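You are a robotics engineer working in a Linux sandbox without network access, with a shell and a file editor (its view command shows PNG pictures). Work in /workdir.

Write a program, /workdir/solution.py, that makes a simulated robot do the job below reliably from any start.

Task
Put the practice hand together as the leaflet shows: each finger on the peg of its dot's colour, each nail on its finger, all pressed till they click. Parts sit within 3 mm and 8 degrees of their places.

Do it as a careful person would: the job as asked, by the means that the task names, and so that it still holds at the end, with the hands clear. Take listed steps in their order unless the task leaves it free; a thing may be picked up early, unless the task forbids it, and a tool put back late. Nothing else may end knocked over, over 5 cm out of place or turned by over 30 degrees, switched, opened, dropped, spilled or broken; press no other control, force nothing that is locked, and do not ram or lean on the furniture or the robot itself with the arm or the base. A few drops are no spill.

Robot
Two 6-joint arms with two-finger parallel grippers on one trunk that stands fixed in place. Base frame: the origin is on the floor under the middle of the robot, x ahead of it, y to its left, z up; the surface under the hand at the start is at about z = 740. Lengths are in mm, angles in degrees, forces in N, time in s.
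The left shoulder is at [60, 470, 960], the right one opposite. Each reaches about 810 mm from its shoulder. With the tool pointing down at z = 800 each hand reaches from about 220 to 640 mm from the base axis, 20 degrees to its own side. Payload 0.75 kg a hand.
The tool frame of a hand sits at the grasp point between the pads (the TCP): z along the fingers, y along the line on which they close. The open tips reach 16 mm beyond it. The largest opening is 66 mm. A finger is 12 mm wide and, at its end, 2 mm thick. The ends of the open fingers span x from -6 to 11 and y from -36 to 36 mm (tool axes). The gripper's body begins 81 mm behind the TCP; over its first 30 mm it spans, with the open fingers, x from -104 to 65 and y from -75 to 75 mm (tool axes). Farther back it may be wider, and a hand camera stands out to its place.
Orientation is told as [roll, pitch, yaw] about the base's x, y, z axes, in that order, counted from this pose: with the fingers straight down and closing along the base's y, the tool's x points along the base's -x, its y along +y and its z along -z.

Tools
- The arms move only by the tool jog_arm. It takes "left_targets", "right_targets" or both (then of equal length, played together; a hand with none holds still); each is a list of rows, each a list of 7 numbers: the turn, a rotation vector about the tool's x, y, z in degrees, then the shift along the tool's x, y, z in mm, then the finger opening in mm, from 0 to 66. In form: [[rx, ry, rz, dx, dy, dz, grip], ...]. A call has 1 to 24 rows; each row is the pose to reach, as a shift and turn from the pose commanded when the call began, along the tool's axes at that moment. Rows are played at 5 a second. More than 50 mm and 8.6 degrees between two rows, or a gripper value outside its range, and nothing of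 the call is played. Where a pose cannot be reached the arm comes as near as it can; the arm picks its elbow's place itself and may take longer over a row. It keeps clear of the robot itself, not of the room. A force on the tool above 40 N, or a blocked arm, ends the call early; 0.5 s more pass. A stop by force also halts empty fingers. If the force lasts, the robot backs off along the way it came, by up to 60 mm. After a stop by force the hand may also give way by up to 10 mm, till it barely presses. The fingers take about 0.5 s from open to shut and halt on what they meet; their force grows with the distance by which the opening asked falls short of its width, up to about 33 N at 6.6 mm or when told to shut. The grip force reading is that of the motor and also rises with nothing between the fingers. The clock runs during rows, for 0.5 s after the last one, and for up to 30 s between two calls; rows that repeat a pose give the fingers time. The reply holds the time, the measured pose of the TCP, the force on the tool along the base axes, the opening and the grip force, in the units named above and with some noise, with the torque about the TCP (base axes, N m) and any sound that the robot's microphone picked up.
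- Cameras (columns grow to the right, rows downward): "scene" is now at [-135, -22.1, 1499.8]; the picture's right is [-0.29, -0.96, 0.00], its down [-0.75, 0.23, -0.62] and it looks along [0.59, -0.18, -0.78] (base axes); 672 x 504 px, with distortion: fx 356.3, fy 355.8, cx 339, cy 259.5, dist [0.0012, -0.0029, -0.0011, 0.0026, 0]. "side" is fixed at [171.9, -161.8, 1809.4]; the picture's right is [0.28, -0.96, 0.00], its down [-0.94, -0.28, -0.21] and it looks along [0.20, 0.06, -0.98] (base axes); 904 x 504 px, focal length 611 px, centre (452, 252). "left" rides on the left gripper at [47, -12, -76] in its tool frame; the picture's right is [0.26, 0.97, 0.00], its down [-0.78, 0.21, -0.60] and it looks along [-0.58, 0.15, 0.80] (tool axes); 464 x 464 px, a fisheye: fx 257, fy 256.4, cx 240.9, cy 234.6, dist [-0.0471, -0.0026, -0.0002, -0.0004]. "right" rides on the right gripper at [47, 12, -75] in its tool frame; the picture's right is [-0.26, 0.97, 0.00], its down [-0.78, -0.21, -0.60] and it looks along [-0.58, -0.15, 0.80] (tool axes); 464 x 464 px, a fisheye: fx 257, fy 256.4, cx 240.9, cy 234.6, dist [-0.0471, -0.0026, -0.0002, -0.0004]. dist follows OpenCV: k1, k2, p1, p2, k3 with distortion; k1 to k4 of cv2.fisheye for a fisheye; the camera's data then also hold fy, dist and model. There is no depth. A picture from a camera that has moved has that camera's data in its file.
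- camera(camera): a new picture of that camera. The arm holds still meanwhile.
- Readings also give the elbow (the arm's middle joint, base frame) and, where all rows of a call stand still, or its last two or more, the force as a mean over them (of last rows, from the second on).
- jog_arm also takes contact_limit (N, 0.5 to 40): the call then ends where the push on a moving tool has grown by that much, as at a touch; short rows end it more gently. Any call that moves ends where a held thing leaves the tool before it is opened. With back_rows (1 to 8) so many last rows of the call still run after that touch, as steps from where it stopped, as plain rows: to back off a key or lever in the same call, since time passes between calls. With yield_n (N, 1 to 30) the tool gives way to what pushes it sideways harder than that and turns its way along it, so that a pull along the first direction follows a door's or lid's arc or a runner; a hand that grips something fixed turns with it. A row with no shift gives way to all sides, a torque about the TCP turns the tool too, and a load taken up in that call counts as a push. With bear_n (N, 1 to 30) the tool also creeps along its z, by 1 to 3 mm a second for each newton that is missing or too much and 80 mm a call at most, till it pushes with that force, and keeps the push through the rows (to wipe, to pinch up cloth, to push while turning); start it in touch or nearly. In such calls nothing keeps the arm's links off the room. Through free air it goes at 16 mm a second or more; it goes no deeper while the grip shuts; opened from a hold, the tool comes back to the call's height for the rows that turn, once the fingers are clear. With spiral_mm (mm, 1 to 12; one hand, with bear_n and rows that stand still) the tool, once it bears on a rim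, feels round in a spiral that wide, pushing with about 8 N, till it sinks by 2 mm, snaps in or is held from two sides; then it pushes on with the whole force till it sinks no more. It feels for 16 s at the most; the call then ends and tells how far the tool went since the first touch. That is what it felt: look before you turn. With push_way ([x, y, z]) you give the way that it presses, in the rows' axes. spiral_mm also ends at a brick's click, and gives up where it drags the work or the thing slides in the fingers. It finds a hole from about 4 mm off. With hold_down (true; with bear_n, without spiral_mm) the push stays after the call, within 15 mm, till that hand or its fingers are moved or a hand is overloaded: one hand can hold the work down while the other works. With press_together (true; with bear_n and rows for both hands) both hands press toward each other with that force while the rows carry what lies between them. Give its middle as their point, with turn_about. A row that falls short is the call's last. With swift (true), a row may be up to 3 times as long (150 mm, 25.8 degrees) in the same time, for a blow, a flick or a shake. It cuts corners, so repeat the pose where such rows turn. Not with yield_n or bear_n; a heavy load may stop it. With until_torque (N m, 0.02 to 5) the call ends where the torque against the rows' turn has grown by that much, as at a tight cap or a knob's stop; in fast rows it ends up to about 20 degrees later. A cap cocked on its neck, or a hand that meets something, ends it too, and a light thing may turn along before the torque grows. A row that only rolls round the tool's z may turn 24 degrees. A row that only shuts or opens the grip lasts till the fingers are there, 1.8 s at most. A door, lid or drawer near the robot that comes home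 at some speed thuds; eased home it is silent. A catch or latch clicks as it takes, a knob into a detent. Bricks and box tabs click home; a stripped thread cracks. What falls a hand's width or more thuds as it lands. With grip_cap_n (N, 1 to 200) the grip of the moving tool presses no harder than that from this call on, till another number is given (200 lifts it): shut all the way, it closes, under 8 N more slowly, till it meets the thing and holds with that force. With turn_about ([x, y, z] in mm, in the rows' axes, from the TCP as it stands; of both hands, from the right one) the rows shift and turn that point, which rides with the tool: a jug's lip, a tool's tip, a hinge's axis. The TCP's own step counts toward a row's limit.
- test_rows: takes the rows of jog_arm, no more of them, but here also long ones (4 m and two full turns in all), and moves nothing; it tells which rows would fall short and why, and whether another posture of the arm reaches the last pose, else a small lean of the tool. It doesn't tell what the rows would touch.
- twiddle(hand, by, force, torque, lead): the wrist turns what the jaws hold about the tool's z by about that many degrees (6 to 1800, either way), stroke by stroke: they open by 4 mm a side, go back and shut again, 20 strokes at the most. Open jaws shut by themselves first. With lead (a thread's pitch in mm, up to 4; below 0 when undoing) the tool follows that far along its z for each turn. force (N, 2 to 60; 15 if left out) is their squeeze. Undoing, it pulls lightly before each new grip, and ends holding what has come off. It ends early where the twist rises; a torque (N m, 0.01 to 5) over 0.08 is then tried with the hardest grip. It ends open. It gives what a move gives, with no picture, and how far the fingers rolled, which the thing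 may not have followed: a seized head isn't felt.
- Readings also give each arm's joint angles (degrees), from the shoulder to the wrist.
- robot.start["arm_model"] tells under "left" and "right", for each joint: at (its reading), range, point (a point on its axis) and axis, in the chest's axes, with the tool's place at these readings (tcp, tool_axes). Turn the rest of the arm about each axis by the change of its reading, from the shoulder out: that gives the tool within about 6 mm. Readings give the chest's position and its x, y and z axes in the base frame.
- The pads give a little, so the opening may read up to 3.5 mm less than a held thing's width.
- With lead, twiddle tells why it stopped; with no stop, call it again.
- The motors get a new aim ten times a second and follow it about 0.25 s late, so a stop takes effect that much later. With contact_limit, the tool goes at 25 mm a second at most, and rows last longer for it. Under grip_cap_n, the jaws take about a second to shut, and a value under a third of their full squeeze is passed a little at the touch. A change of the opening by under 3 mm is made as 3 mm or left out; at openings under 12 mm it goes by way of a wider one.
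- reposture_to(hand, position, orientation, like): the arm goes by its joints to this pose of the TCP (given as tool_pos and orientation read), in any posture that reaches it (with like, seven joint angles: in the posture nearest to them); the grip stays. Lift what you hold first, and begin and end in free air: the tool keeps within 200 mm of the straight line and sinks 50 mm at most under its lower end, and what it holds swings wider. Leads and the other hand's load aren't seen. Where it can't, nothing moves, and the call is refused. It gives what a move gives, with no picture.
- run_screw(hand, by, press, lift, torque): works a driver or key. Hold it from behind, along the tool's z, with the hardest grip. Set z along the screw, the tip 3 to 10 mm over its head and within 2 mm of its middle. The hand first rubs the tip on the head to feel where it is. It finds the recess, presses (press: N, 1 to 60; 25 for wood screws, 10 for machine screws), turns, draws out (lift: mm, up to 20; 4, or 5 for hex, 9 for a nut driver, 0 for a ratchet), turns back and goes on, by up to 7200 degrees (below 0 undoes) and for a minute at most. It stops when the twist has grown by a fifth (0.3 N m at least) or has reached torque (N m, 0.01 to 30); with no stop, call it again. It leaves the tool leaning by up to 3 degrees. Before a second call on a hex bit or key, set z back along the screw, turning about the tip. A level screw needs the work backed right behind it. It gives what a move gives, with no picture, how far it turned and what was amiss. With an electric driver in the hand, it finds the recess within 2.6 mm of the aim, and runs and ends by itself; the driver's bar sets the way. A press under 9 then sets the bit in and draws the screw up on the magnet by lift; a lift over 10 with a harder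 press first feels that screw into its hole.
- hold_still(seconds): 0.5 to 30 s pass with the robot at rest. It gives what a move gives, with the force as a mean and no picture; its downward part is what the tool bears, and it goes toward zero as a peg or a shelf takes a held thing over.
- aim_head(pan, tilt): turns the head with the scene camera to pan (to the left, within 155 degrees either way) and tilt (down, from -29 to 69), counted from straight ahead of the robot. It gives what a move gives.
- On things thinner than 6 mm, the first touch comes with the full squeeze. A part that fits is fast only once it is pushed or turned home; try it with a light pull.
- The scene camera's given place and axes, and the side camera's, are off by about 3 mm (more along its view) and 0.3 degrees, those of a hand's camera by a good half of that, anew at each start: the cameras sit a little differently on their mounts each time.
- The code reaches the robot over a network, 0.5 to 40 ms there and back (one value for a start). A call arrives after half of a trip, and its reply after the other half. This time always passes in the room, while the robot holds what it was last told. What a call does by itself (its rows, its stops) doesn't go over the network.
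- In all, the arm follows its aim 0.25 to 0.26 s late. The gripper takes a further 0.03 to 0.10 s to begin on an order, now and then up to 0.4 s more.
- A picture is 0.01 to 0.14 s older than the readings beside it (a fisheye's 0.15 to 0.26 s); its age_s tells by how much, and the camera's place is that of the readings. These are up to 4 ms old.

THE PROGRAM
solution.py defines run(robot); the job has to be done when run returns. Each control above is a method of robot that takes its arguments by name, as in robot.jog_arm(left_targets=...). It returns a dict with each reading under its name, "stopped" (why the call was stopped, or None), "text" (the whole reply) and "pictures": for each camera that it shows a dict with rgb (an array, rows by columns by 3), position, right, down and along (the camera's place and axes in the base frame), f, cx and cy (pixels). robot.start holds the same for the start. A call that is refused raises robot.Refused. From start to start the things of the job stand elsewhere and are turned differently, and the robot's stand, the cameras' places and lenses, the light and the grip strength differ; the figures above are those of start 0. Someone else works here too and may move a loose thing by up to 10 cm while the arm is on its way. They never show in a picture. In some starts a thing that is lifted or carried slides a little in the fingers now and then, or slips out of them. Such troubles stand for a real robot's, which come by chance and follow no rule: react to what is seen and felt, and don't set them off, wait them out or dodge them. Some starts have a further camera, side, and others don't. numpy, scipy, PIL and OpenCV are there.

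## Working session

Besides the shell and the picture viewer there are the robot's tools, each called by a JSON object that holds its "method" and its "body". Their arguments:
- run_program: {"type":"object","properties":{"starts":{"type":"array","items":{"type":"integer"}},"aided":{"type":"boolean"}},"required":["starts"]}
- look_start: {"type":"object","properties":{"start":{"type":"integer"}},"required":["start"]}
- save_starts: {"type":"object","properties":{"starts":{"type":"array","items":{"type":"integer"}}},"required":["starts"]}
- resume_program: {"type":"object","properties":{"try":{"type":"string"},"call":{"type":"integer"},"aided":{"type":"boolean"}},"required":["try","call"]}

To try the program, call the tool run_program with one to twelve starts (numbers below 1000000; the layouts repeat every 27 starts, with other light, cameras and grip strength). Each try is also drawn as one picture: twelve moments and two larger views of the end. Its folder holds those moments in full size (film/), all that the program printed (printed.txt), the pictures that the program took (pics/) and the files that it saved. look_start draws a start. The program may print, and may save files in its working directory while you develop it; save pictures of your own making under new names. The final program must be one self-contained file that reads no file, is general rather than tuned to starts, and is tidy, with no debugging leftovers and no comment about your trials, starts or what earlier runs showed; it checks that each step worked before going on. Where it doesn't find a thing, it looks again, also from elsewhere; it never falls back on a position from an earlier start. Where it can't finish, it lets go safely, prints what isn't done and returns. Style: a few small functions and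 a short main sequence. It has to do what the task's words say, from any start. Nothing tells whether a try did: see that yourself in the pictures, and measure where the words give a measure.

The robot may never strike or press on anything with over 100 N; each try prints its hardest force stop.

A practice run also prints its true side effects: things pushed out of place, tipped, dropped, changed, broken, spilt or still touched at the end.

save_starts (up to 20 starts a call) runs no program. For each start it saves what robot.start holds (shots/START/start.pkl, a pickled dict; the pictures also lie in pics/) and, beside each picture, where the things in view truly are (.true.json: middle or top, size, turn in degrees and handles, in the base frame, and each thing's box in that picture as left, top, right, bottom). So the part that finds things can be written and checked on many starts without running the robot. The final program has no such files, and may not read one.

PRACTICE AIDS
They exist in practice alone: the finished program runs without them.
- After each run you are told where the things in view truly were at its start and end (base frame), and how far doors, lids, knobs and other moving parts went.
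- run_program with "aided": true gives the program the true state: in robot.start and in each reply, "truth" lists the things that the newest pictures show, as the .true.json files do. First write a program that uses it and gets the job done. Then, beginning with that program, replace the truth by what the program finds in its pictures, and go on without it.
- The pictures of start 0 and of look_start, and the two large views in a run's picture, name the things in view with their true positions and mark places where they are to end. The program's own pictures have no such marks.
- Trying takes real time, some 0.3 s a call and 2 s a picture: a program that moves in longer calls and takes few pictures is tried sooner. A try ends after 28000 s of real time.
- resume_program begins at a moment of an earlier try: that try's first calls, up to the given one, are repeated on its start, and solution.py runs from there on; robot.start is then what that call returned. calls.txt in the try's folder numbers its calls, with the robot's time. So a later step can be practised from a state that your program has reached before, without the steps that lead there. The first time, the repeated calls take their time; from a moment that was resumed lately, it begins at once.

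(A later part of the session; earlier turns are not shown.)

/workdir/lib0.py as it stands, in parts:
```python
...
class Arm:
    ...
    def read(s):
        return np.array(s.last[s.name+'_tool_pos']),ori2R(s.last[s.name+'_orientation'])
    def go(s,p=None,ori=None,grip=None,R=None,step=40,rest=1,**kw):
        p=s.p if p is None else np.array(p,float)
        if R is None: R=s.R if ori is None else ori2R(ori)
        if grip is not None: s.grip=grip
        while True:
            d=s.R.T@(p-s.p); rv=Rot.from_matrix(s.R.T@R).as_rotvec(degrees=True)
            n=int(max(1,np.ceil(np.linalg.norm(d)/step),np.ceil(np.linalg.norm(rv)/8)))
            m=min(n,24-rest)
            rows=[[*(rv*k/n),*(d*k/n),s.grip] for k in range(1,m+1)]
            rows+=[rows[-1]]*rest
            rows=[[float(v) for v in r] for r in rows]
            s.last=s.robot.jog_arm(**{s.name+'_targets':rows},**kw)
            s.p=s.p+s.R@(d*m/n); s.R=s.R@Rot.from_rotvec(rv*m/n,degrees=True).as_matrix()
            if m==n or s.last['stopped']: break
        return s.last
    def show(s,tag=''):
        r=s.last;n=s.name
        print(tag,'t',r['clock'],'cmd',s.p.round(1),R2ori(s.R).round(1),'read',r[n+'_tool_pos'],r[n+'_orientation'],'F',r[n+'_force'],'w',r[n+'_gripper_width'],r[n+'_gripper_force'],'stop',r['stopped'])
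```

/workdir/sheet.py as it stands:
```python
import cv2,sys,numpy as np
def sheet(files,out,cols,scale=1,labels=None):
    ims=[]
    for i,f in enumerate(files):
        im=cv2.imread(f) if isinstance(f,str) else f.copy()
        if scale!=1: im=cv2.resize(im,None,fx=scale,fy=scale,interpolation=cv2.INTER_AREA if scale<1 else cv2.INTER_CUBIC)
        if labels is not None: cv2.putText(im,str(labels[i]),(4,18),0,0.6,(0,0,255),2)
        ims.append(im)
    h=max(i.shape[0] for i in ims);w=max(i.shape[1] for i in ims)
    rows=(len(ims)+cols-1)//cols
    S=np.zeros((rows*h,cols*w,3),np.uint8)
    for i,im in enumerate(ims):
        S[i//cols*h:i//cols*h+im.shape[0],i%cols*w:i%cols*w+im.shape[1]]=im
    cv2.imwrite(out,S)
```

```bash
cd /workdir/runs/003_start0; ls . pics film; head -c 5000 printed.txt; cat calls.txt | cut -c1-250 | head -20
```

```text
.:
calls.txt
film
film.png
hand1.pkl
hand1.png
hand2.pkl
hand2.png
hand3.pkl
hand3.png
leaf1.pkl
leaf1.png
leaf2.pkl
leaf2.png
leaf3.pkl
leaf3.png
leaf4.pkl
leaf4.png
leaf5.pkl
leaf5.png
leaf6.pkl
leaf6.png
mid1.pkl
mid1.png
mid2.pkl
mid2.png
mid3.pkl
mid3.png
nail1.pkl
nail1.png
nail2.pkl
nail2.png
nail3.pkl
nail3.png
pics
printed.txt
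scene1.pkl
scene1.png
solution.py

film:
00_0s.png
01_6s.png
02_6s.png
03_12s.png
04_12s.png
05_20s.png
06_20s.png
07_25s.png
08_25s.png
09_27s.png
10_27s.png
11_27s.png

pics:
000_left.json
000_left.png
000_right.json
000_right.png
000_scene.json
000_scene.png
000_side.json
000_side.png
003_right.json
003_right.png
005_right.json
005_right.png
008_right.json
008_right.png
010_right.json
010_right.png
012_right.json
012_right.png
014_right.json
014_right.png
016_right.json
016_right.png
019_right.json
019_right.png
021_right.json
021_right.png
024_right.json
024_right.png
026_right.json
026_right.png
029_right.json
029_right.png
032_right.json
032_right.png
034_right.json
034_right.png
037_right.json
037_right.png
039_scene.json
039_scene.png
['Refused', 'start']
 t 1.2 cmd [ 400. -100.  960.] [0. 0. 0.] read [398.8, -100.6, 960.8] [0.1, 0.1, 0.0] F [-3.5, -4.9, -1.2] w 66.0 0.0 stop None
clock: 1.2
left_tool_pos: [400.8, 210.9, 999.2]
left_orientation: [0.5, 0.7, -0.2]
left_force: [-0.8, -0.2, -1.1]
left_ft_torque: [0.01, -0.07, -0.02]
left_gripper_width: 66.0
left_gripper_force: 0.1
left_joint angles: [37.2, 14.7, 0.0, 82.3, 0.1, 84.0, 37.0]
left_elbow: [165.9, 389.1, 1234.8]
right_tool_pos: [398.8, -100.6, 960.8]
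right_orientation: [0.1, 0.1, 0.0]
right_force: [-3.5, -4.9, -1.2]
right_ft_torque: [0.05, -0.1, -0.03]
right_gripper_width: 66.0
right_gripper_force: 0.0
right_joint angles: [47.4, 30.3, 0.0, 65.2, 0.2, 84.5, 47.4]
right_elbow: [196.9, -320.7, 1188.9]
right joints allow a turn about the tool's z of: [120.0, -220.0]
chest position: [0.0, -0.1, 960.0]
chest axes: [[1.0, 0.0, 0.0], [0.0, 1.0, 0.0], [0.0, 0.0, 1.0]]
head pan, tilt: [-17.1, 51.7] [] 0.5253047943115234
dict_keys(['stopped', 'text', 'clock', 'left_tool_pos', 'left_orientation', 'left_force', 'left_ft_torque', 'left_gripper_width', 'left_gripper_force', 'left_joint angles', 'left_elbow', 'right_tool_pos', 'right_orientation', 'right_force', 'right_ft_torque', 'right_gripper_width', 'right_gripper_force', 'right_joint angles', 'right_elbow', "right joints allow a turn about the tool's z of", 'chest position', 'chest axes', 'head pan, tilt', 'truth', 'pictures'])
 t 2.9 cmd [ 560. -100.  900.] [  0. -35.   0.] read [556.9, -100.2, 901.2] [-0.1, -34.4, 0.1] F [-4.5, -5.9, 0.0] w 66.0 0.1 stop None
taken 0.5417888164520264
 t 4.3 cmd [600. -30. 900.] [  0. -35.   0.] read [591.3, -43.9, 901.0] [0.1, -34.8, -0.1] F [-3.2, -2.2, 0.7] w 66.0 0.1 stop None
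 t 6.1 cmd [ 600. -170.  900.] [  0. -35.   0.] read [591.5, -184.6, 888.6] [-0.6, -33.6, -0.1] F [6.3, 3.3, -1.3] w 66.0 0.1 stop None
 t 7.2 cmd [ 600. -170.  850.] [  0. -35.   0.] read [594.4, -179.7, 853.5] [0.7, -35.0, -0.5] F [0.5, 0.4, 1.4] w 66.0 0.1 stop None
 t 8.6 cmd [600. -80. 850.] [  0. -35.   0.] read [590.6, -91.5, 849.5] [0.2, -34.8, 0.2] F [-4.8, -4.6, 0.8] w 66.0 0.0 stop None
 t 9.6 cmd [600. -10. 850.] [  0. -35.   0.] read [590.2, -30.7, 861.2] [0.9, -35.4, -0.1] F [-5.3, -5.7, 3.0] w 66.0 0.0 stop None
 t 10.8 cmd [ 420. -200.  860.] [-0.  0. -0.] read [557.4, -67.6, 776.5] [-5.1, -26.0, 3.3] F [-4.2, -4.6, 1.6] w 66.0 0.2 stop stopped in row 3 (right hand): the force on the tool passed its limit at 40 N (the readings are from after the stop); the commanded pose is now the measured one
 t 11.9 cmd [ 400. -200.  800.] [0. 0. 0.] read [563.5, -60.5, 774.7] [-4.8, -28.3, 3.3] F [1.7, 1.6, 3.2] w 66.0 0.0 stop stopped in row 3 (right hand): the force on the tool passed its limit at 42 N (the readings are from after the stop); the commanded pose is now the measured one
 t 13.3 cmd [ 380. -200.  785.] [  0. -20.   0.] read [560.0, -57.0, 773.8] [-6.8, -50.0, 7.2] F [1.8, 2.0, 8.6] w 66.0 0.1 stop None
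 t 15.8 cmd [381.  16. 850.] [ 0.  0. 80.] read [535.5, -12.7, 818.5] [-13.1, -25.8, 22.1] F [-4.8, -6.0, 0.7] w 66.0 0.0 stop None
 t 16.9 cmd [381.  16. 790.] [ 0.  0. 80.] read [537.1, -13.8, 811.3] [-13.1, -25.8, 22.3] F [-0.1, 1.4, -0.5] w 66.0 0.0 stop None
 t 20.1 cmd [381.  16. 790.] [  0.   0. -10.] read [533.7, -18.8, 796.5] [25.4, -12.6, -73.3] F [5.7, 6.4, -2.1] w 66.0 0.1 stop None
 t 23.6 cmd [ 423. -486.  900.] [0. 0. 0.] read [276.5, -171.2, 798.2] [24.7, -16.5, -65.0] F [1.0, 3.0, -2.8] w 66.0 0.1 stop None
 t 24.3 cmd [ 423. -486.  810.] [  0.   0. -20.] read [280.6, -169.3, 798.4] [25.7, -15.4, -66.1] F [-0.1, 0.2, 1.7] w 66.0 0.0 stop None
 t 25.1 cmd [ 380. -470.  790.] [ -0. -20. -20.] read [280.5, -169.3, 798.3] [25.7, -15.4, -66.1] F [-0.9, 0.5, 1.4] w 66.0 0.0 stop None
1 1.2 s jog_arm
2 2.9 s jog_arm
3 2.9 s camera
4 4.3 s jog_arm
5 4.3 s camera
6 6.1 s jog_arm
7 6.1 s camera
8 7.2 s jog_arm
9 7.3 s camera
10 8.6 s jog_arm
11 8.6 s camera
12 9.6 s jog_arm
13 9.6 s camera
14 10.8 s jog_arm
15 10.8 s camera
16 11.9 s jog_arm
17 11.9 s camera
18 13.3 s jog_arm
19 13.3 s camera
20 14.7 s jog_arm
```

View /workdir/runs/003_start0/film.png

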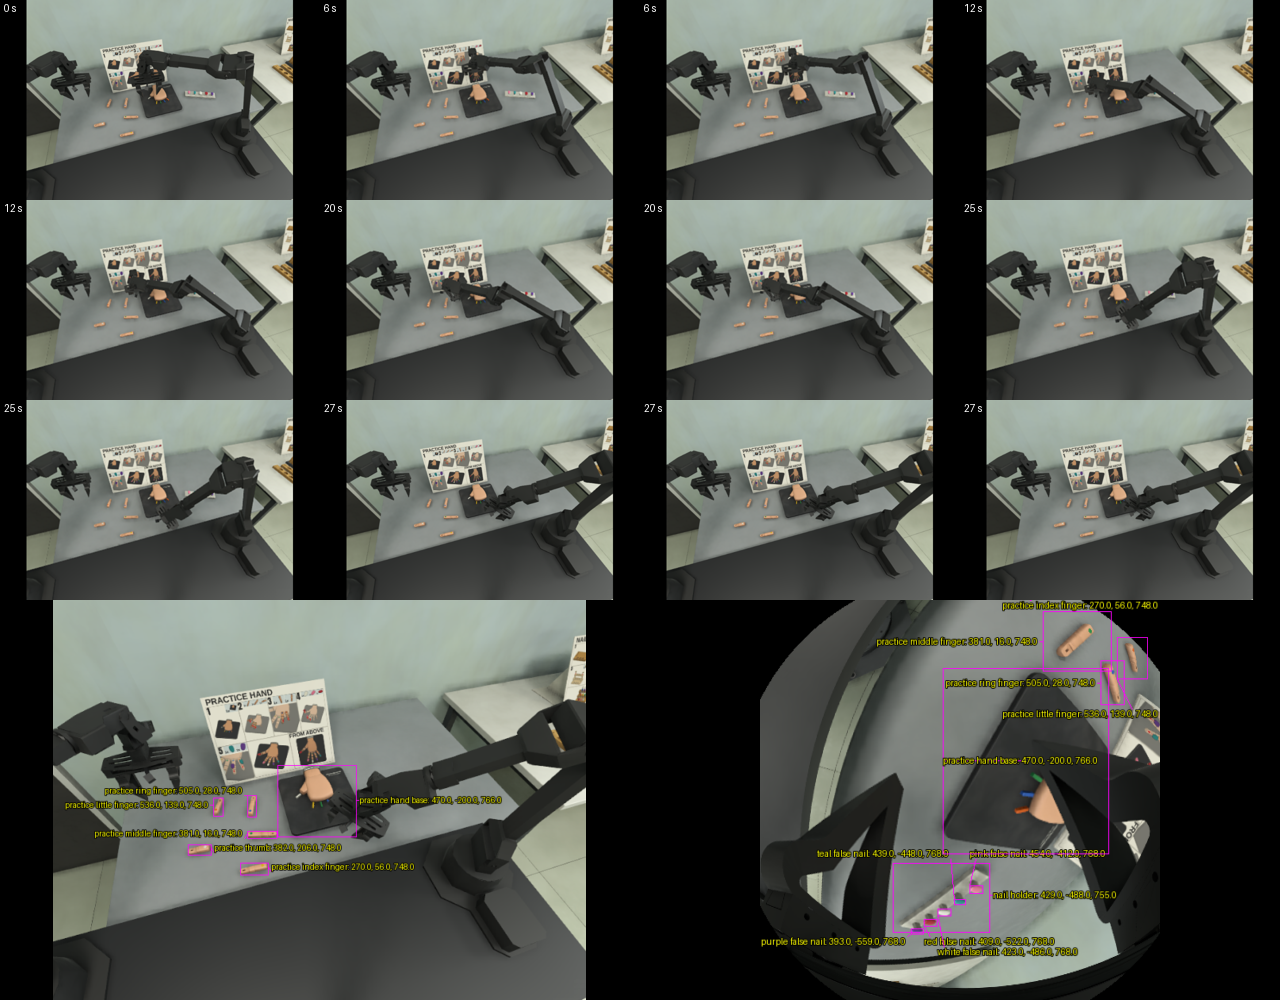

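```bash
cd /workdir/runs/003_start0; python3 -c "
import pickle
for n in 'leaf1 leaf2 leaf3 leaf4 leaf5 leaf6 hand1 hand2'.split():
    r=pickle.load(open(n+'.pkl','rb')); print(n,r.get('right_joint angles'),r.get('right_elbow'),list(r.keys()), r['pictures']['right']['position'])
"; cd /workdir; python3 -c "
from sheet import *
ims=[cv2.imread(f'runs/003_start0/leaf{i}.png')[::-1,::-1] for i in (1,2,3,4,5,6)]
sheet(ims,'view/a.png',3,1.4)"
```

```text
leaf1 None None ['stopped', 'text', 'taken', 'truth', 'pictures'] [475.9 -87.2 936.7]
leaf2 None None ['stopped', 'text', 'taken', 'truth', 'pictures'] [510.2 -30.8 935.4]
leaf3 None None ['stopped', 'text', 'taken', 'truth', 'pictures'] [ 511.2 -170.8  925.1]
leaf4 None None ['stopped', 'text', 'taken', 'truth', 'pictures'] [ 512.7 -166.8  888.2]
leaf5 None None ['stopped', 'text', 'taken', 'truth', 'pictures'] [509.2 -78.9 884.8]
leaf6 None None ['stopped', 'text', 'taken', 'truth', 'pictures'] [508.7 -18.7 897.2]
hand1 None None ['stopped', 'text', 'taken', 'truth', 'pictures'] [481.8 -52.4 822.5]
hand2 None None ['stopped', 'text', 'taken', 'truth', 'pictures'] [486.3 -45.8 817.8]
```

View /workdir/view/a.png

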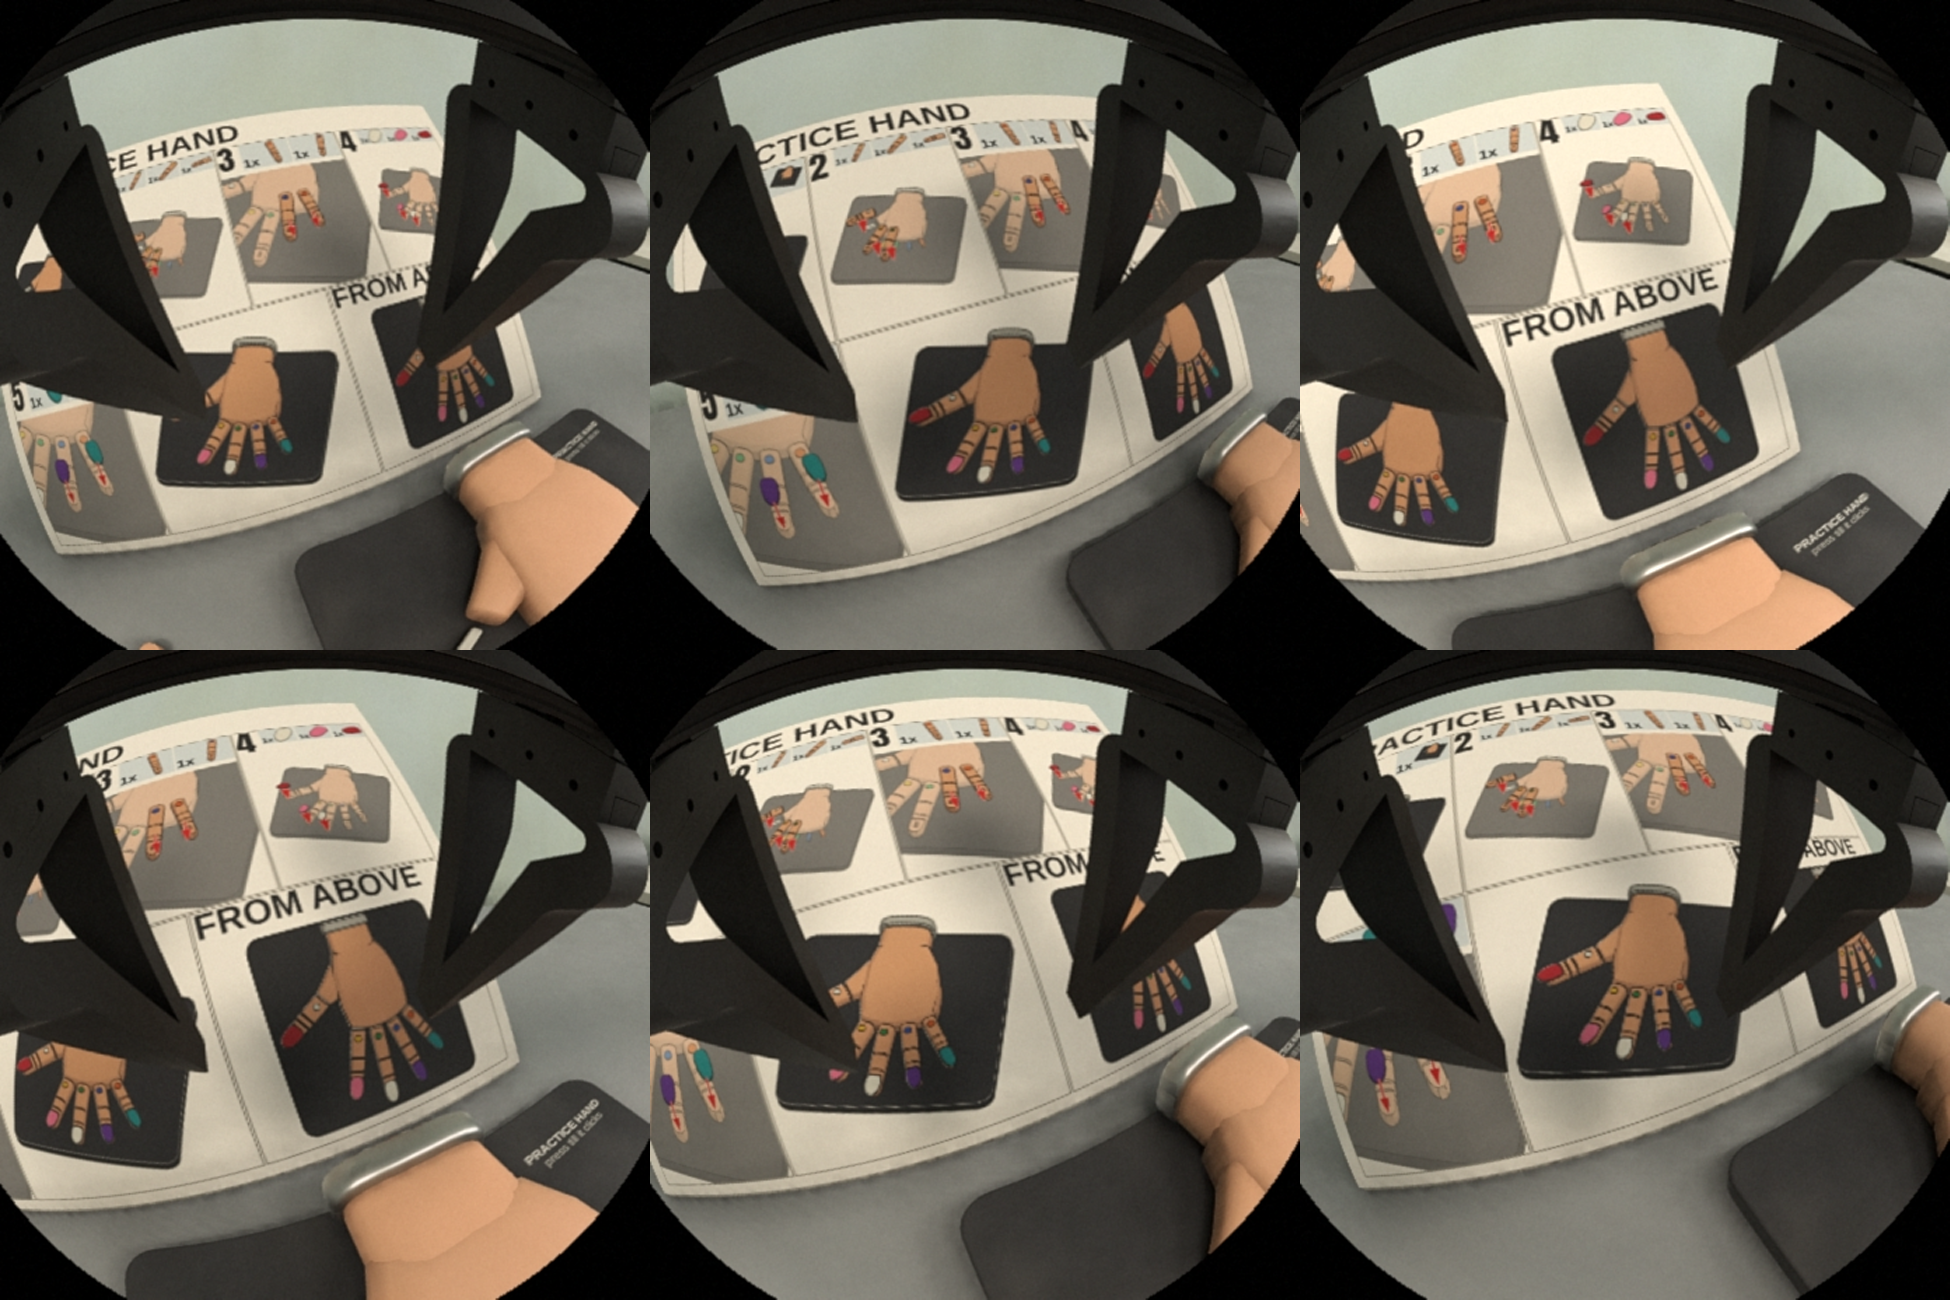

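```bash
cd /workdir; python3 - <<'E'
s=open('lib0.py').read()
s=s.replace("            if m==n or s.last['stopped']: break","            if s.last['stopped']: s.p,s.R=s.read()\n            if m==n or s.last['stopped']: break")
open('lib0.py','w').write(s)
E
cat lib0.py > solution.py; cat >> solution.py <<'E'
def run(robot):
    R=Arm(robot,'right');L=Arm(robot,'left')
    def pic(c,tag):
        r=robot.camera(camera=c); r['last']=R.last; pickle.dump(r,open(tag+'.pkl','wb')); cv2.imwrite(tag+'.png',r['pictures'][c]['rgb'][...,::-1]); return r
    R.go([420,-200,860],[0,0,0]);R.show();pic('right','hand1')
    R.go([420,-200,810],[0,0,0]);R.show();pic('right','hand2')
    R.go([410,-200,790],[0,-30,0]);R.show();pic('right','hand3')
    R.go([400,-200,850],[0,0,0])
    R.go([381,16,850],[0,0,80]);R.show();pic('right','mid1')
    R.go([381,16,790],[0,0,80]);R.show();pic('right','mid2')
    R.go([381,16,790],[0,0,-10]);R.show();pic('right','mid3')
    R.go([381,-100,900],[0,0,0])
    R.go([423,-486,900],[0,0,0]);R.show();pic('right','nail1')
    R.go([423,-486,810],[0,0,-20]);R.show();pic('right','nail2')
    R.go([410,-480,800],[0,-40,-20]);R.show();pic('right','nail3')
    R.go([380,-470,900],[0,0,0]);pic('scene','scene1')
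E
```

```text
(no output)
```

{"method": "run_program", "body": {"starts": [0], "aided": true}}

```text
start 0: the program ran to its end; ended at 22 s after 22 calls; force stops 0; side effects: none; picture: runs/004_start0/film.png
truly, at the start (base frame, mm): practice thumb middle [382.0, 206.0, 748.0], turned -125.0 degrees; red false nail middle [409.0, -522.0, 768.0], turned -54.0 degrees; practice index finger middle [270.0, 56.0, 748.0], turned -163.0 degrees; pink false nail middle [454.0, -412.0, 768.0], turned -92.0 degrees; practice middle finger middle [381.0, 16.0, 748.0], turned -10.0 degrees; white false nail middle [423.0, -486.0, 768.0], turned -108.0 degrees; practice ring finger middle [505.0, 28.0, 748.0], turned 61.0 degrees; purple false nail middle [393.0, -559.0, 768.0], turned -124.0 degrees; practice little finger middle [536.0, 139.0, 748.0], turned 41.0 degrees; teal false nail middle [439.0, -448.0, 768.0], turned -140.0 degrees; practice hand base middle [470.0, -200.0, 766.0], turned -90.0 degrees; practice hand leaflet middle [727.0, -102.0, 873.0], turned -89.0 degrees
truly, at the end (base frame, mm): practice thumb middle [382.0, 206.0, 748.0], turned -125.0 degrees; red false nail middle [409.0, -522.0, 768.0], turned -54.0 degrees; practice index finger middle [270.0, 56.0, 748.0], turned -163.0 degrees; pink false nail middle [454.0, -412.0, 768.0], turned -92.0 degrees; practice middle finger middle [381.0, 16.0, 748.0], turned -10.0 degrees; white false nail middle [423.0, -486.0, 768.0], turned -108.0 degrees; practice ring finger middle [505.0, 28.0, 748.0], turned 61.0 degrees; purple false nail middle [393.0, -559.0, 768.0], turned -124.0 degrees; practice little finger middle [536.0, 139.0, 748.0], turned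 41.0 degrees; teal false nail middle [439.0, -448.0, 768.0], turned -140.0 degrees; nail holder middle [429.0, -488.0, 755.0], turned -112.0 degrees; practice hand base middle [470.0, -200.0, 766.0], turned -90.0 degrees
 t 1.8 cmd [ 420. -200.  860.] [0. 0. 0.] read [421.9, -198.9, 864.3] [0.4, -0.1, 0.0] F [0.6, -0.6, 1.5] w 66.0 0.0 stop None
 t 2.9 cmd [ 420. -200.  810.] [0. 0. 0.] read [420.5, -197.8, 815.8] [0.5, -0.2, 0.2] F [1.1, 0.0, 1.2] w 66.0 0.1 stop None
 t 4.6 cmd [ 410. -200.  790.] [  0. -30.   0.] read [410.5, -201.0, 786.2] [-0.4, -29.4, -0.2] F [3.2, 2.4, -3.3] w 66.0 0.1 stop None
 t 8.9 cmd [381.  16. 850.] [ 0.  0. 80.] read [379.5, 17.1, 853.2] [0.1, -0.3, 79.9] F [-3.9, -6.0, -0.3] w 66.0 0.1 stop None
 t 10.1 cmd [381.  16. 790.] [ 0.  0. 80.] read [382.4, 17.6, 796.3] [-0.1, -0.7, 80.1] F [0.5, 1.0, 1.0] w 66.0 0.0 stop None
 t 13.2 cmd [381.  16. 790.] [ -0.   0. -10.] read [382.7, 16.9, 790.8] [0.1, -0.1, -9.9] F [2.3, 3.6, 0.5] w 66.0 0.1 stop None
 t 17.6 cmd [ 423. -486.  900.] [ 0.  0. -0.] read [421.8, -488.5, 893.3] [1.0, 0.9, 0.0] F [-0.5, 0.2, -1.6] w 66.0 0.1 stop None
 t 18.9 cmd [ 423. -486.  810.] [  0.   0. -20.] read [425.1, -484.2, 812.5] [0.9, 0.1, -20.0] F [0.3, -0.2, 1.7] w 66.0 0.1 stop None
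 t 21.2 cmd [ 410. -480.  800.] [ -0. -40. -20.] read [412.6, -475.0, 801.3] [1.5, -39.8, -21.0] F [1.2, -0.3, 1.8] w 66.0 0.1 stop None
```

```bash
cd /workdir; python3 -c "
from sheet import *
ims=[cv2.imread(f'runs/004_start0/{n}.png')[::-1,::-1] for n in 'hand1 hand2 hand3 mid1 mid2 mid3 nail1 nail2 nail3'.split()]
sheet(ims,'view/a.png',3,1.3)"
```

```text
(no output)
```

View /workdir/view/a.png

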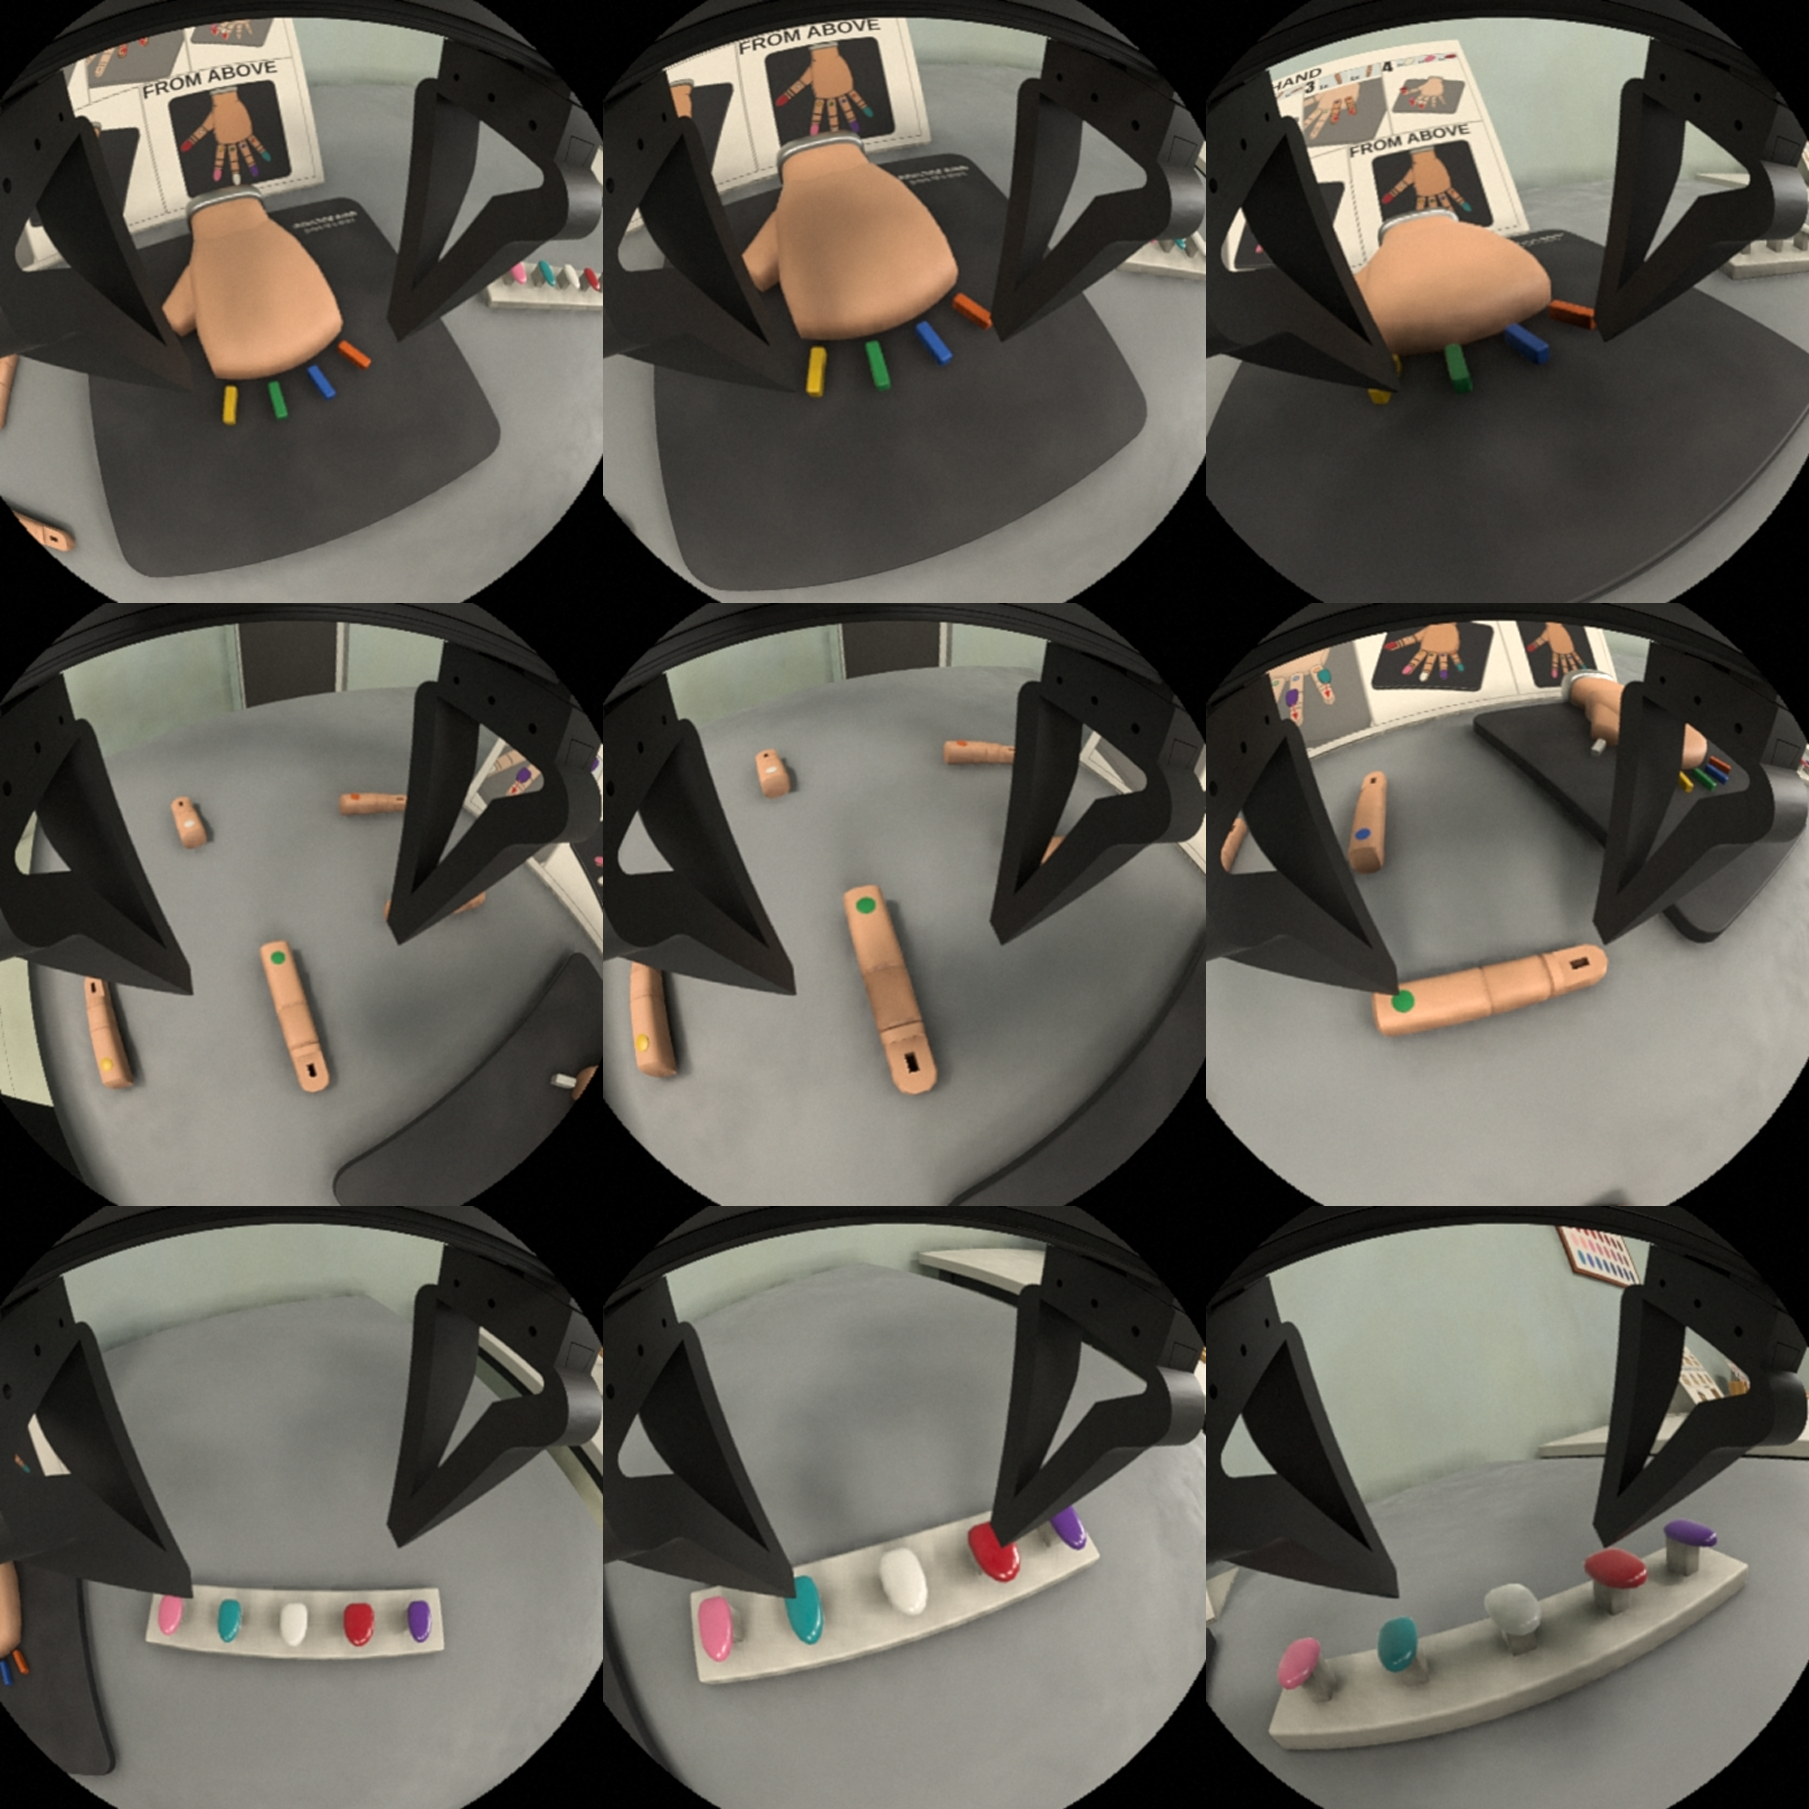

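```bash
cd /workdir; cat lib0.py > solution.py; cat >> solution.py <<'E'
def run(robot):
    R=Arm(robot,'right');L=Arm(robot,'left')
    def pic(c,tag):
        r=robot.camera(camera=c); r['last']=R.last; pickle.dump(r,open(tag+'.pkl','wb')); cv2.imwrite(tag+'.png',r['pictures'][c]['rgb'][...,::-1]); return r
    R.go([381,16,850],[0,0,76],grip=40);R.show()
    R.go([381,16,780]);R.show();pic('right','g0')
    R.go([381,16,740],contact_limit=6,step=4);R.show();print(R.last['text'][:300]);pic('right','g1')
    R.go(R.p+[0,0,3]);R.show()
    R.go(grip=0,rest=3);R.show();pic('right','g2')
    R.go([381,16,900]);R.show();pic('right','g3')
    R.go([381,0,950],[0,0,90]);R.show()
    # left looks along -y at the root end
    L.go([381,210,960],[0,-55,-90]);L.show();pic('left','e0')
    L.go([381,110,940],[0,-70,-90]);L.show();pic('left','e1')
    L.go([381,90,945],[0,-80,-90]);L.show();pic('left','e2')
    L.go([381,160,945],[0,-80,-90]);
    R.go([381,0,950],[0,0,0]);R.show()
    L.go([381,70,945],[0,-80,-90]);L.show();pic('left','e3')
    L.go([381,160,945],[0,-80,-90]);
    R.go([381,0,950],[0,-40,90]);R.show()
    L.go([381,100,945],[0,-80,-90]);L.show();pic('left','e4')
    L.go([381,200,945],[0,-80,-90]);
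    R.go([381,16,850],[0,0,76]);R.go([381,16,740],contact_limit=6,step=8);R.show()
    R.go(grip=40,rest=3);R.go([381,16,900])
    R.go([423,-486,850],[0,0,-22],grip=36);R.show();pic('right','n0')
    R.go([423,-486,800]);R.show();pic('right','n1')
    R.go([423,-486,778]);R.show();pic('right','n2')
    R.go(grip=0,rest=3);R.show();pic('right','n3')
    R.go([423,-486,830],step=5);R.show();pic('right','n4')
    R.go([381,0,950],[0,0,90]);R.show()
    L.go([381,50,935],[0,-80,-90]);L.show();pic('left','e5')
    L.go([381,160,945],[0,-80,-90]);
    R.go([381,0,950],[0,-50,90]);R.show()
    L.go([381,50,945],[0,-80,-90]);L.show();pic('left','e6')
    L.go([381,160,945],[0,-80,-90]);
    R.go([381,0,950],[0,0,30]);R.show()
    L.go([381,50,935],[0,-80,-90]);L.show();pic('left','e7')
E
```

```text
(no output)
```

{"method": "run_program", "body": {"starts": [0], "aided": true}}

```text
start 0: the program ran to its end; ended at 66 s after 51 calls; force stops 0; side effects: trainer middle nail is still touched; picture: runs/005_start0/film.png
truly, at the start (base frame, mm): practice thumb middle [382.0, 206.0, 748.0], turned -125.0 degrees; red false nail middle [409.0, -522.0, 768.0], turned -54.0 degrees; practice index finger middle [270.0, 56.0, 748.0], turned -163.0 degrees; pink false nail middle [454.0, -412.0, 768.0], turned -92.0 degrees; practice middle finger middle [381.0, 16.0, 748.0], turned -10.0 degrees; white false nail middle [423.0, -486.0, 768.0], turned -108.0 degrees; practice ring finger middle [505.0, 28.0, 748.0], turned 61.0 degrees; purple false nail middle [393.0, -559.0, 768.0], turned -124.0 degrees; practice little finger middle [536.0, 139.0, 748.0], turned 41.0 degrees; teal false nail middle [439.0, -448.0, 768.0], turned -140.0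 degrees; practice hand base middle [470.0, -200.0, 766.0], turned -90.0 degrees; practice hand leaflet middle [727.0, -102.0, 873.0], turned -89.0 degrees
truly, at the end (base frame, mm): practice thumb middle [382.0, 206.0, 748.0], turned -125.0 degrees; red false nail middle [409.0, -521.0, 768.0], turned -56.0 degrees; practice index finger middle [270.0, 56.0, 748.0], turned -163.0 degrees; pink false nail middle [453.0, -411.0, 768.0], turned -94.0 degrees; practice middle finger middle [387.0, 19.0, 748.0], turned -14.0 degrees; white false nail middle [384.0, -5.0, 943.0], turned -51.0 degrees; practice ring finger middle [505.0, 28.0, 748.0], turned 61.0 degrees; purple false nail middle [392.0, -557.0, 768.0], turned -125.0 degrees; practice little finger middle [536.0, 139.0, 748.0], turned 41.0 degrees; teal false nail middle [438.0, -448.0, 768.0], turned -141.0 degrees; practice hand base middle [470.0, -200.0, 766.0], turned -90.0 degrees; practice hand leaflet middle [727.0, -102.0, 873.0], turned -89.0 degrees
ead [379.2, 111.4, 942.7] [0.6, -69.8, -90.8] F [-2.9, 0.7, 1.1] w 66.0 0.1 stop None
 t 17.2 cmd [381.  90. 945.] [  0. -80. -90.] read [379.8, 91.2, 947.8] [0.5, -79.7, -90.3] F [-3.1, 0.8, 1.4] w 66.0 0.0 stop None
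 t 21.5 cmd [381.   0. 950.] [-0.  0.  0.] read [381.1, -1.2, 941.7] [-0.7, 0.7, 0.5] F [2.9, 4.4, -0.3] w 15.4 33.4 stop None
 t 22.8 cmd [381.  70. 945.] [  0. -80. -90.] read [380.1, 69.4, 949.1] [1.6, -80.0, -91.8] F [-3.5, 1.1, 1.5] w 66.0 0.1 stop None
 t 27.5 cmd [381.   0. 950.] [  0. -40.  90.] read [381.9, -0.5, 947.4] [0.3, -39.7, 89.9] F [3.2, 3.5, 0.3] w 15.4 32.7 stop None
 t 28.7 cmd [381. 100. 945.] [  0. -80. -90.] read [379.8, 98.7, 946.4] [1.5, -80.0, -91.7] F [-2.6, 1.6, 0.7] w 66.0 0.1 stop None
 t 37.1 cmd [382.6  18.1 759. ] [-0.4 -0.8 76.2] read [382.6, 18.1, 759.0] [-0.4, -0.8, 76.2] F [1.0, 1.4, 0.9] w 15.4 33.0 stop stopped in row 15 (right hand): the force on the tool changed by as much as was asked; the commanded pose now lies on the row's line, as far along as the tool got
 t 43.5 cmd [ 423. -486.  850.] [  0.   0. -22.] read [421.9, -483.0, 850.2] [1.2, 0.4, -21.9] F [0.2, 1.0, 1.3] w 36.4 0.0 stop None
 t 44.7 cmd [ 423. -486.  800.] [  0.   0. -22.] read [424.3, -483.4, 800.6] [1.2, 0.2, -22.0] F [0.3, 0.5, 0.7] w 36.4 0.1 stop None
 t 45.7 cmd [ 423. -486.  778.] [  0.   0. -22.] read [424.9, -483.7, 778.9] [1.1, 0.1, -22.1] F [0.9, 0.3, 1.7] w 36.4 0.1 stop None
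 t 47.2 cmd [ 423. -486.  778.] [  0.   0. -22.] read [424.0, -484.3, 777.9] [1.1, 0.1, -22.0] F [0.7, -0.1, 1.5] w 15.1 32.7 stop None
 t 50.2 cmd [ 423. -486.  830.] [  0.   0. -22.] read [417.4, -481.7, 821.5] [0.6, 1.6, -22.1] F [-0.4, -0.4, -2.9] w 15.1 32.2 stop None
 t 53.8 cmd [381.   0. 950.] [ 0.  0. 90.] read [381.1, -2.5, 954.7] [-0.2, -0.4, 90.0] F [-5.4, -6.8, -2.1] w 15.1 33.1 stop None
 t 55.3 cmd [381.  50. 935.] [  0. -80. -90.] read [380.8, 47.3, 932.0] [-0.8, -79.6, -89.5] F [-3.0, 1.8, 1.8] w 66.0 0.1 stop None
 t 58.8 cmd [381.  -0. 950.] [  0. -50.  90.] read [379.4, -0.6, 942.2] [0.7, -49.2, 89.7] F [4.2, 4.2, -1.1] w 15.1 33.0 stop None
 t 60.2 cmd [381.  50. 945.] [  0. -80. -90.] read [379.6, 49.8, 943.5] [-1.5, -79.8, -88.7] F [-2.0, 2.1, 2.3] w 66.0 0.0 stop None
 t 64.3 cmd [381.   0. 950.] [ 0.  0. 30.] read [381.3, -1.6, 954.3] [0.4, -0.1, 30.2] F [-4.8, -7.8, -2.5] w 15.1 32.5 stop None
 t 65.6 cmd [381.  50. 935.] [  0. -80. -90.] read [378.7, 46.9, 934.2] [-1.3, -79.8, -88.9] F [-2.3, 2.5, 1.1] w 66.0 0.1 stop None
```

```bash
cd /workdir; head -18 runs/005_start0/printed.txt | cut -c1-330; python3 -c "
from sheet import *
ims=[cv2.imread(f'runs/005_start0/{n}.png')[::-1,::-1] for n in 'g1 g2 e0 e1 e2 e3 e4 n2 n4 e5 e6 e7'.split()]
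sheet(ims,'view/a.png',4,1.05)"
```

```text
 t 2.8 cmd [381.  16. 850.] [ 0.  0. 76.] read [383.6, 16.3, 853.6] [0.1, 0.1, 75.7] F [-4.4, -8.0, -0.4] w 40.0 0.0 stop None
 t 3.9 cmd [381.  16. 780.] [ 0.  0. 76.] read [380.9, 19.0, 787.9] [-0.1, -0.3, 76.0] F [0.3, -1.1, 1.1] w 40.0 0.1 stop None
 t 6.1 cmd [380.1  17.4 761.1] [ 0.1  0.2 76. ] read [380.1, 17.4, 761.1] [0.1, 0.2, 76.0] F [1.4, 3.4, -0.8] w 40.0 0.1 stop stopped in row 8 (right hand): the force on the tool changed by as much as was asked; the commanded pose now lies on the row's line, as far along as the tool got
clock: 6.1
left_tool_pos: [400.7, 210.8, 999.3]
left_orientation: [0.5, 0.7, -0.2]
left_force: [0.4, 0.0, -0.1]
left_ft_torque: [-0.02, -0.05, 0.0]
left_gripper_width: 66.0
left_gripper_force: 0.0
left_joint angles: [37.2, 14.7, 0.0, 82.2, 0.1, 84.0, 37.0]
left_elbow: [165.9, 389.1, 1234.8]
right_to
 t 7.0 cmd [380.1  17.4 764.1] [ 0.1  0.2 76. ] read [378.6, 15.5, 758.9] [0.3, 0.7, 76.1] F [6.3, 8.2, -0.8] w 40.0 0.4 stop None
 t 8.6 cmd [380.1  17.4 764.1] [ 0.1  0.2 76. ] read [378.6, 15.3, 759.1] [0.3, 0.7, 76.1] F [2.9, 6.4, -0.6] w 15.5 32.7 stop None
 t 10.1 cmd [381.  16. 900.] [ 0.1  0.2 76. ] read [382.0, 14.0, 896.2] [0.2, 0.6, 75.9] F [-1.5, -3.5, -1.8] w 15.5 33.4 stop None
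 t 11.3 cmd [381.   0. 950.] [ 0.  0. 90.] read [381.7, -0.3, 939.5] [0.6, 0.9, 89.7] F [5.3, 6.6, -0.5] w 15.5 33.1 stop None
 t 14.6 cmd [381. 210. 960.] [  0. -55. -90.] read [381.4, 210.2, 963.3] [0.8, -55.1, -90.4] F [-1.1, -0.1, 1.5] w 66.0 0.0 stop None
```

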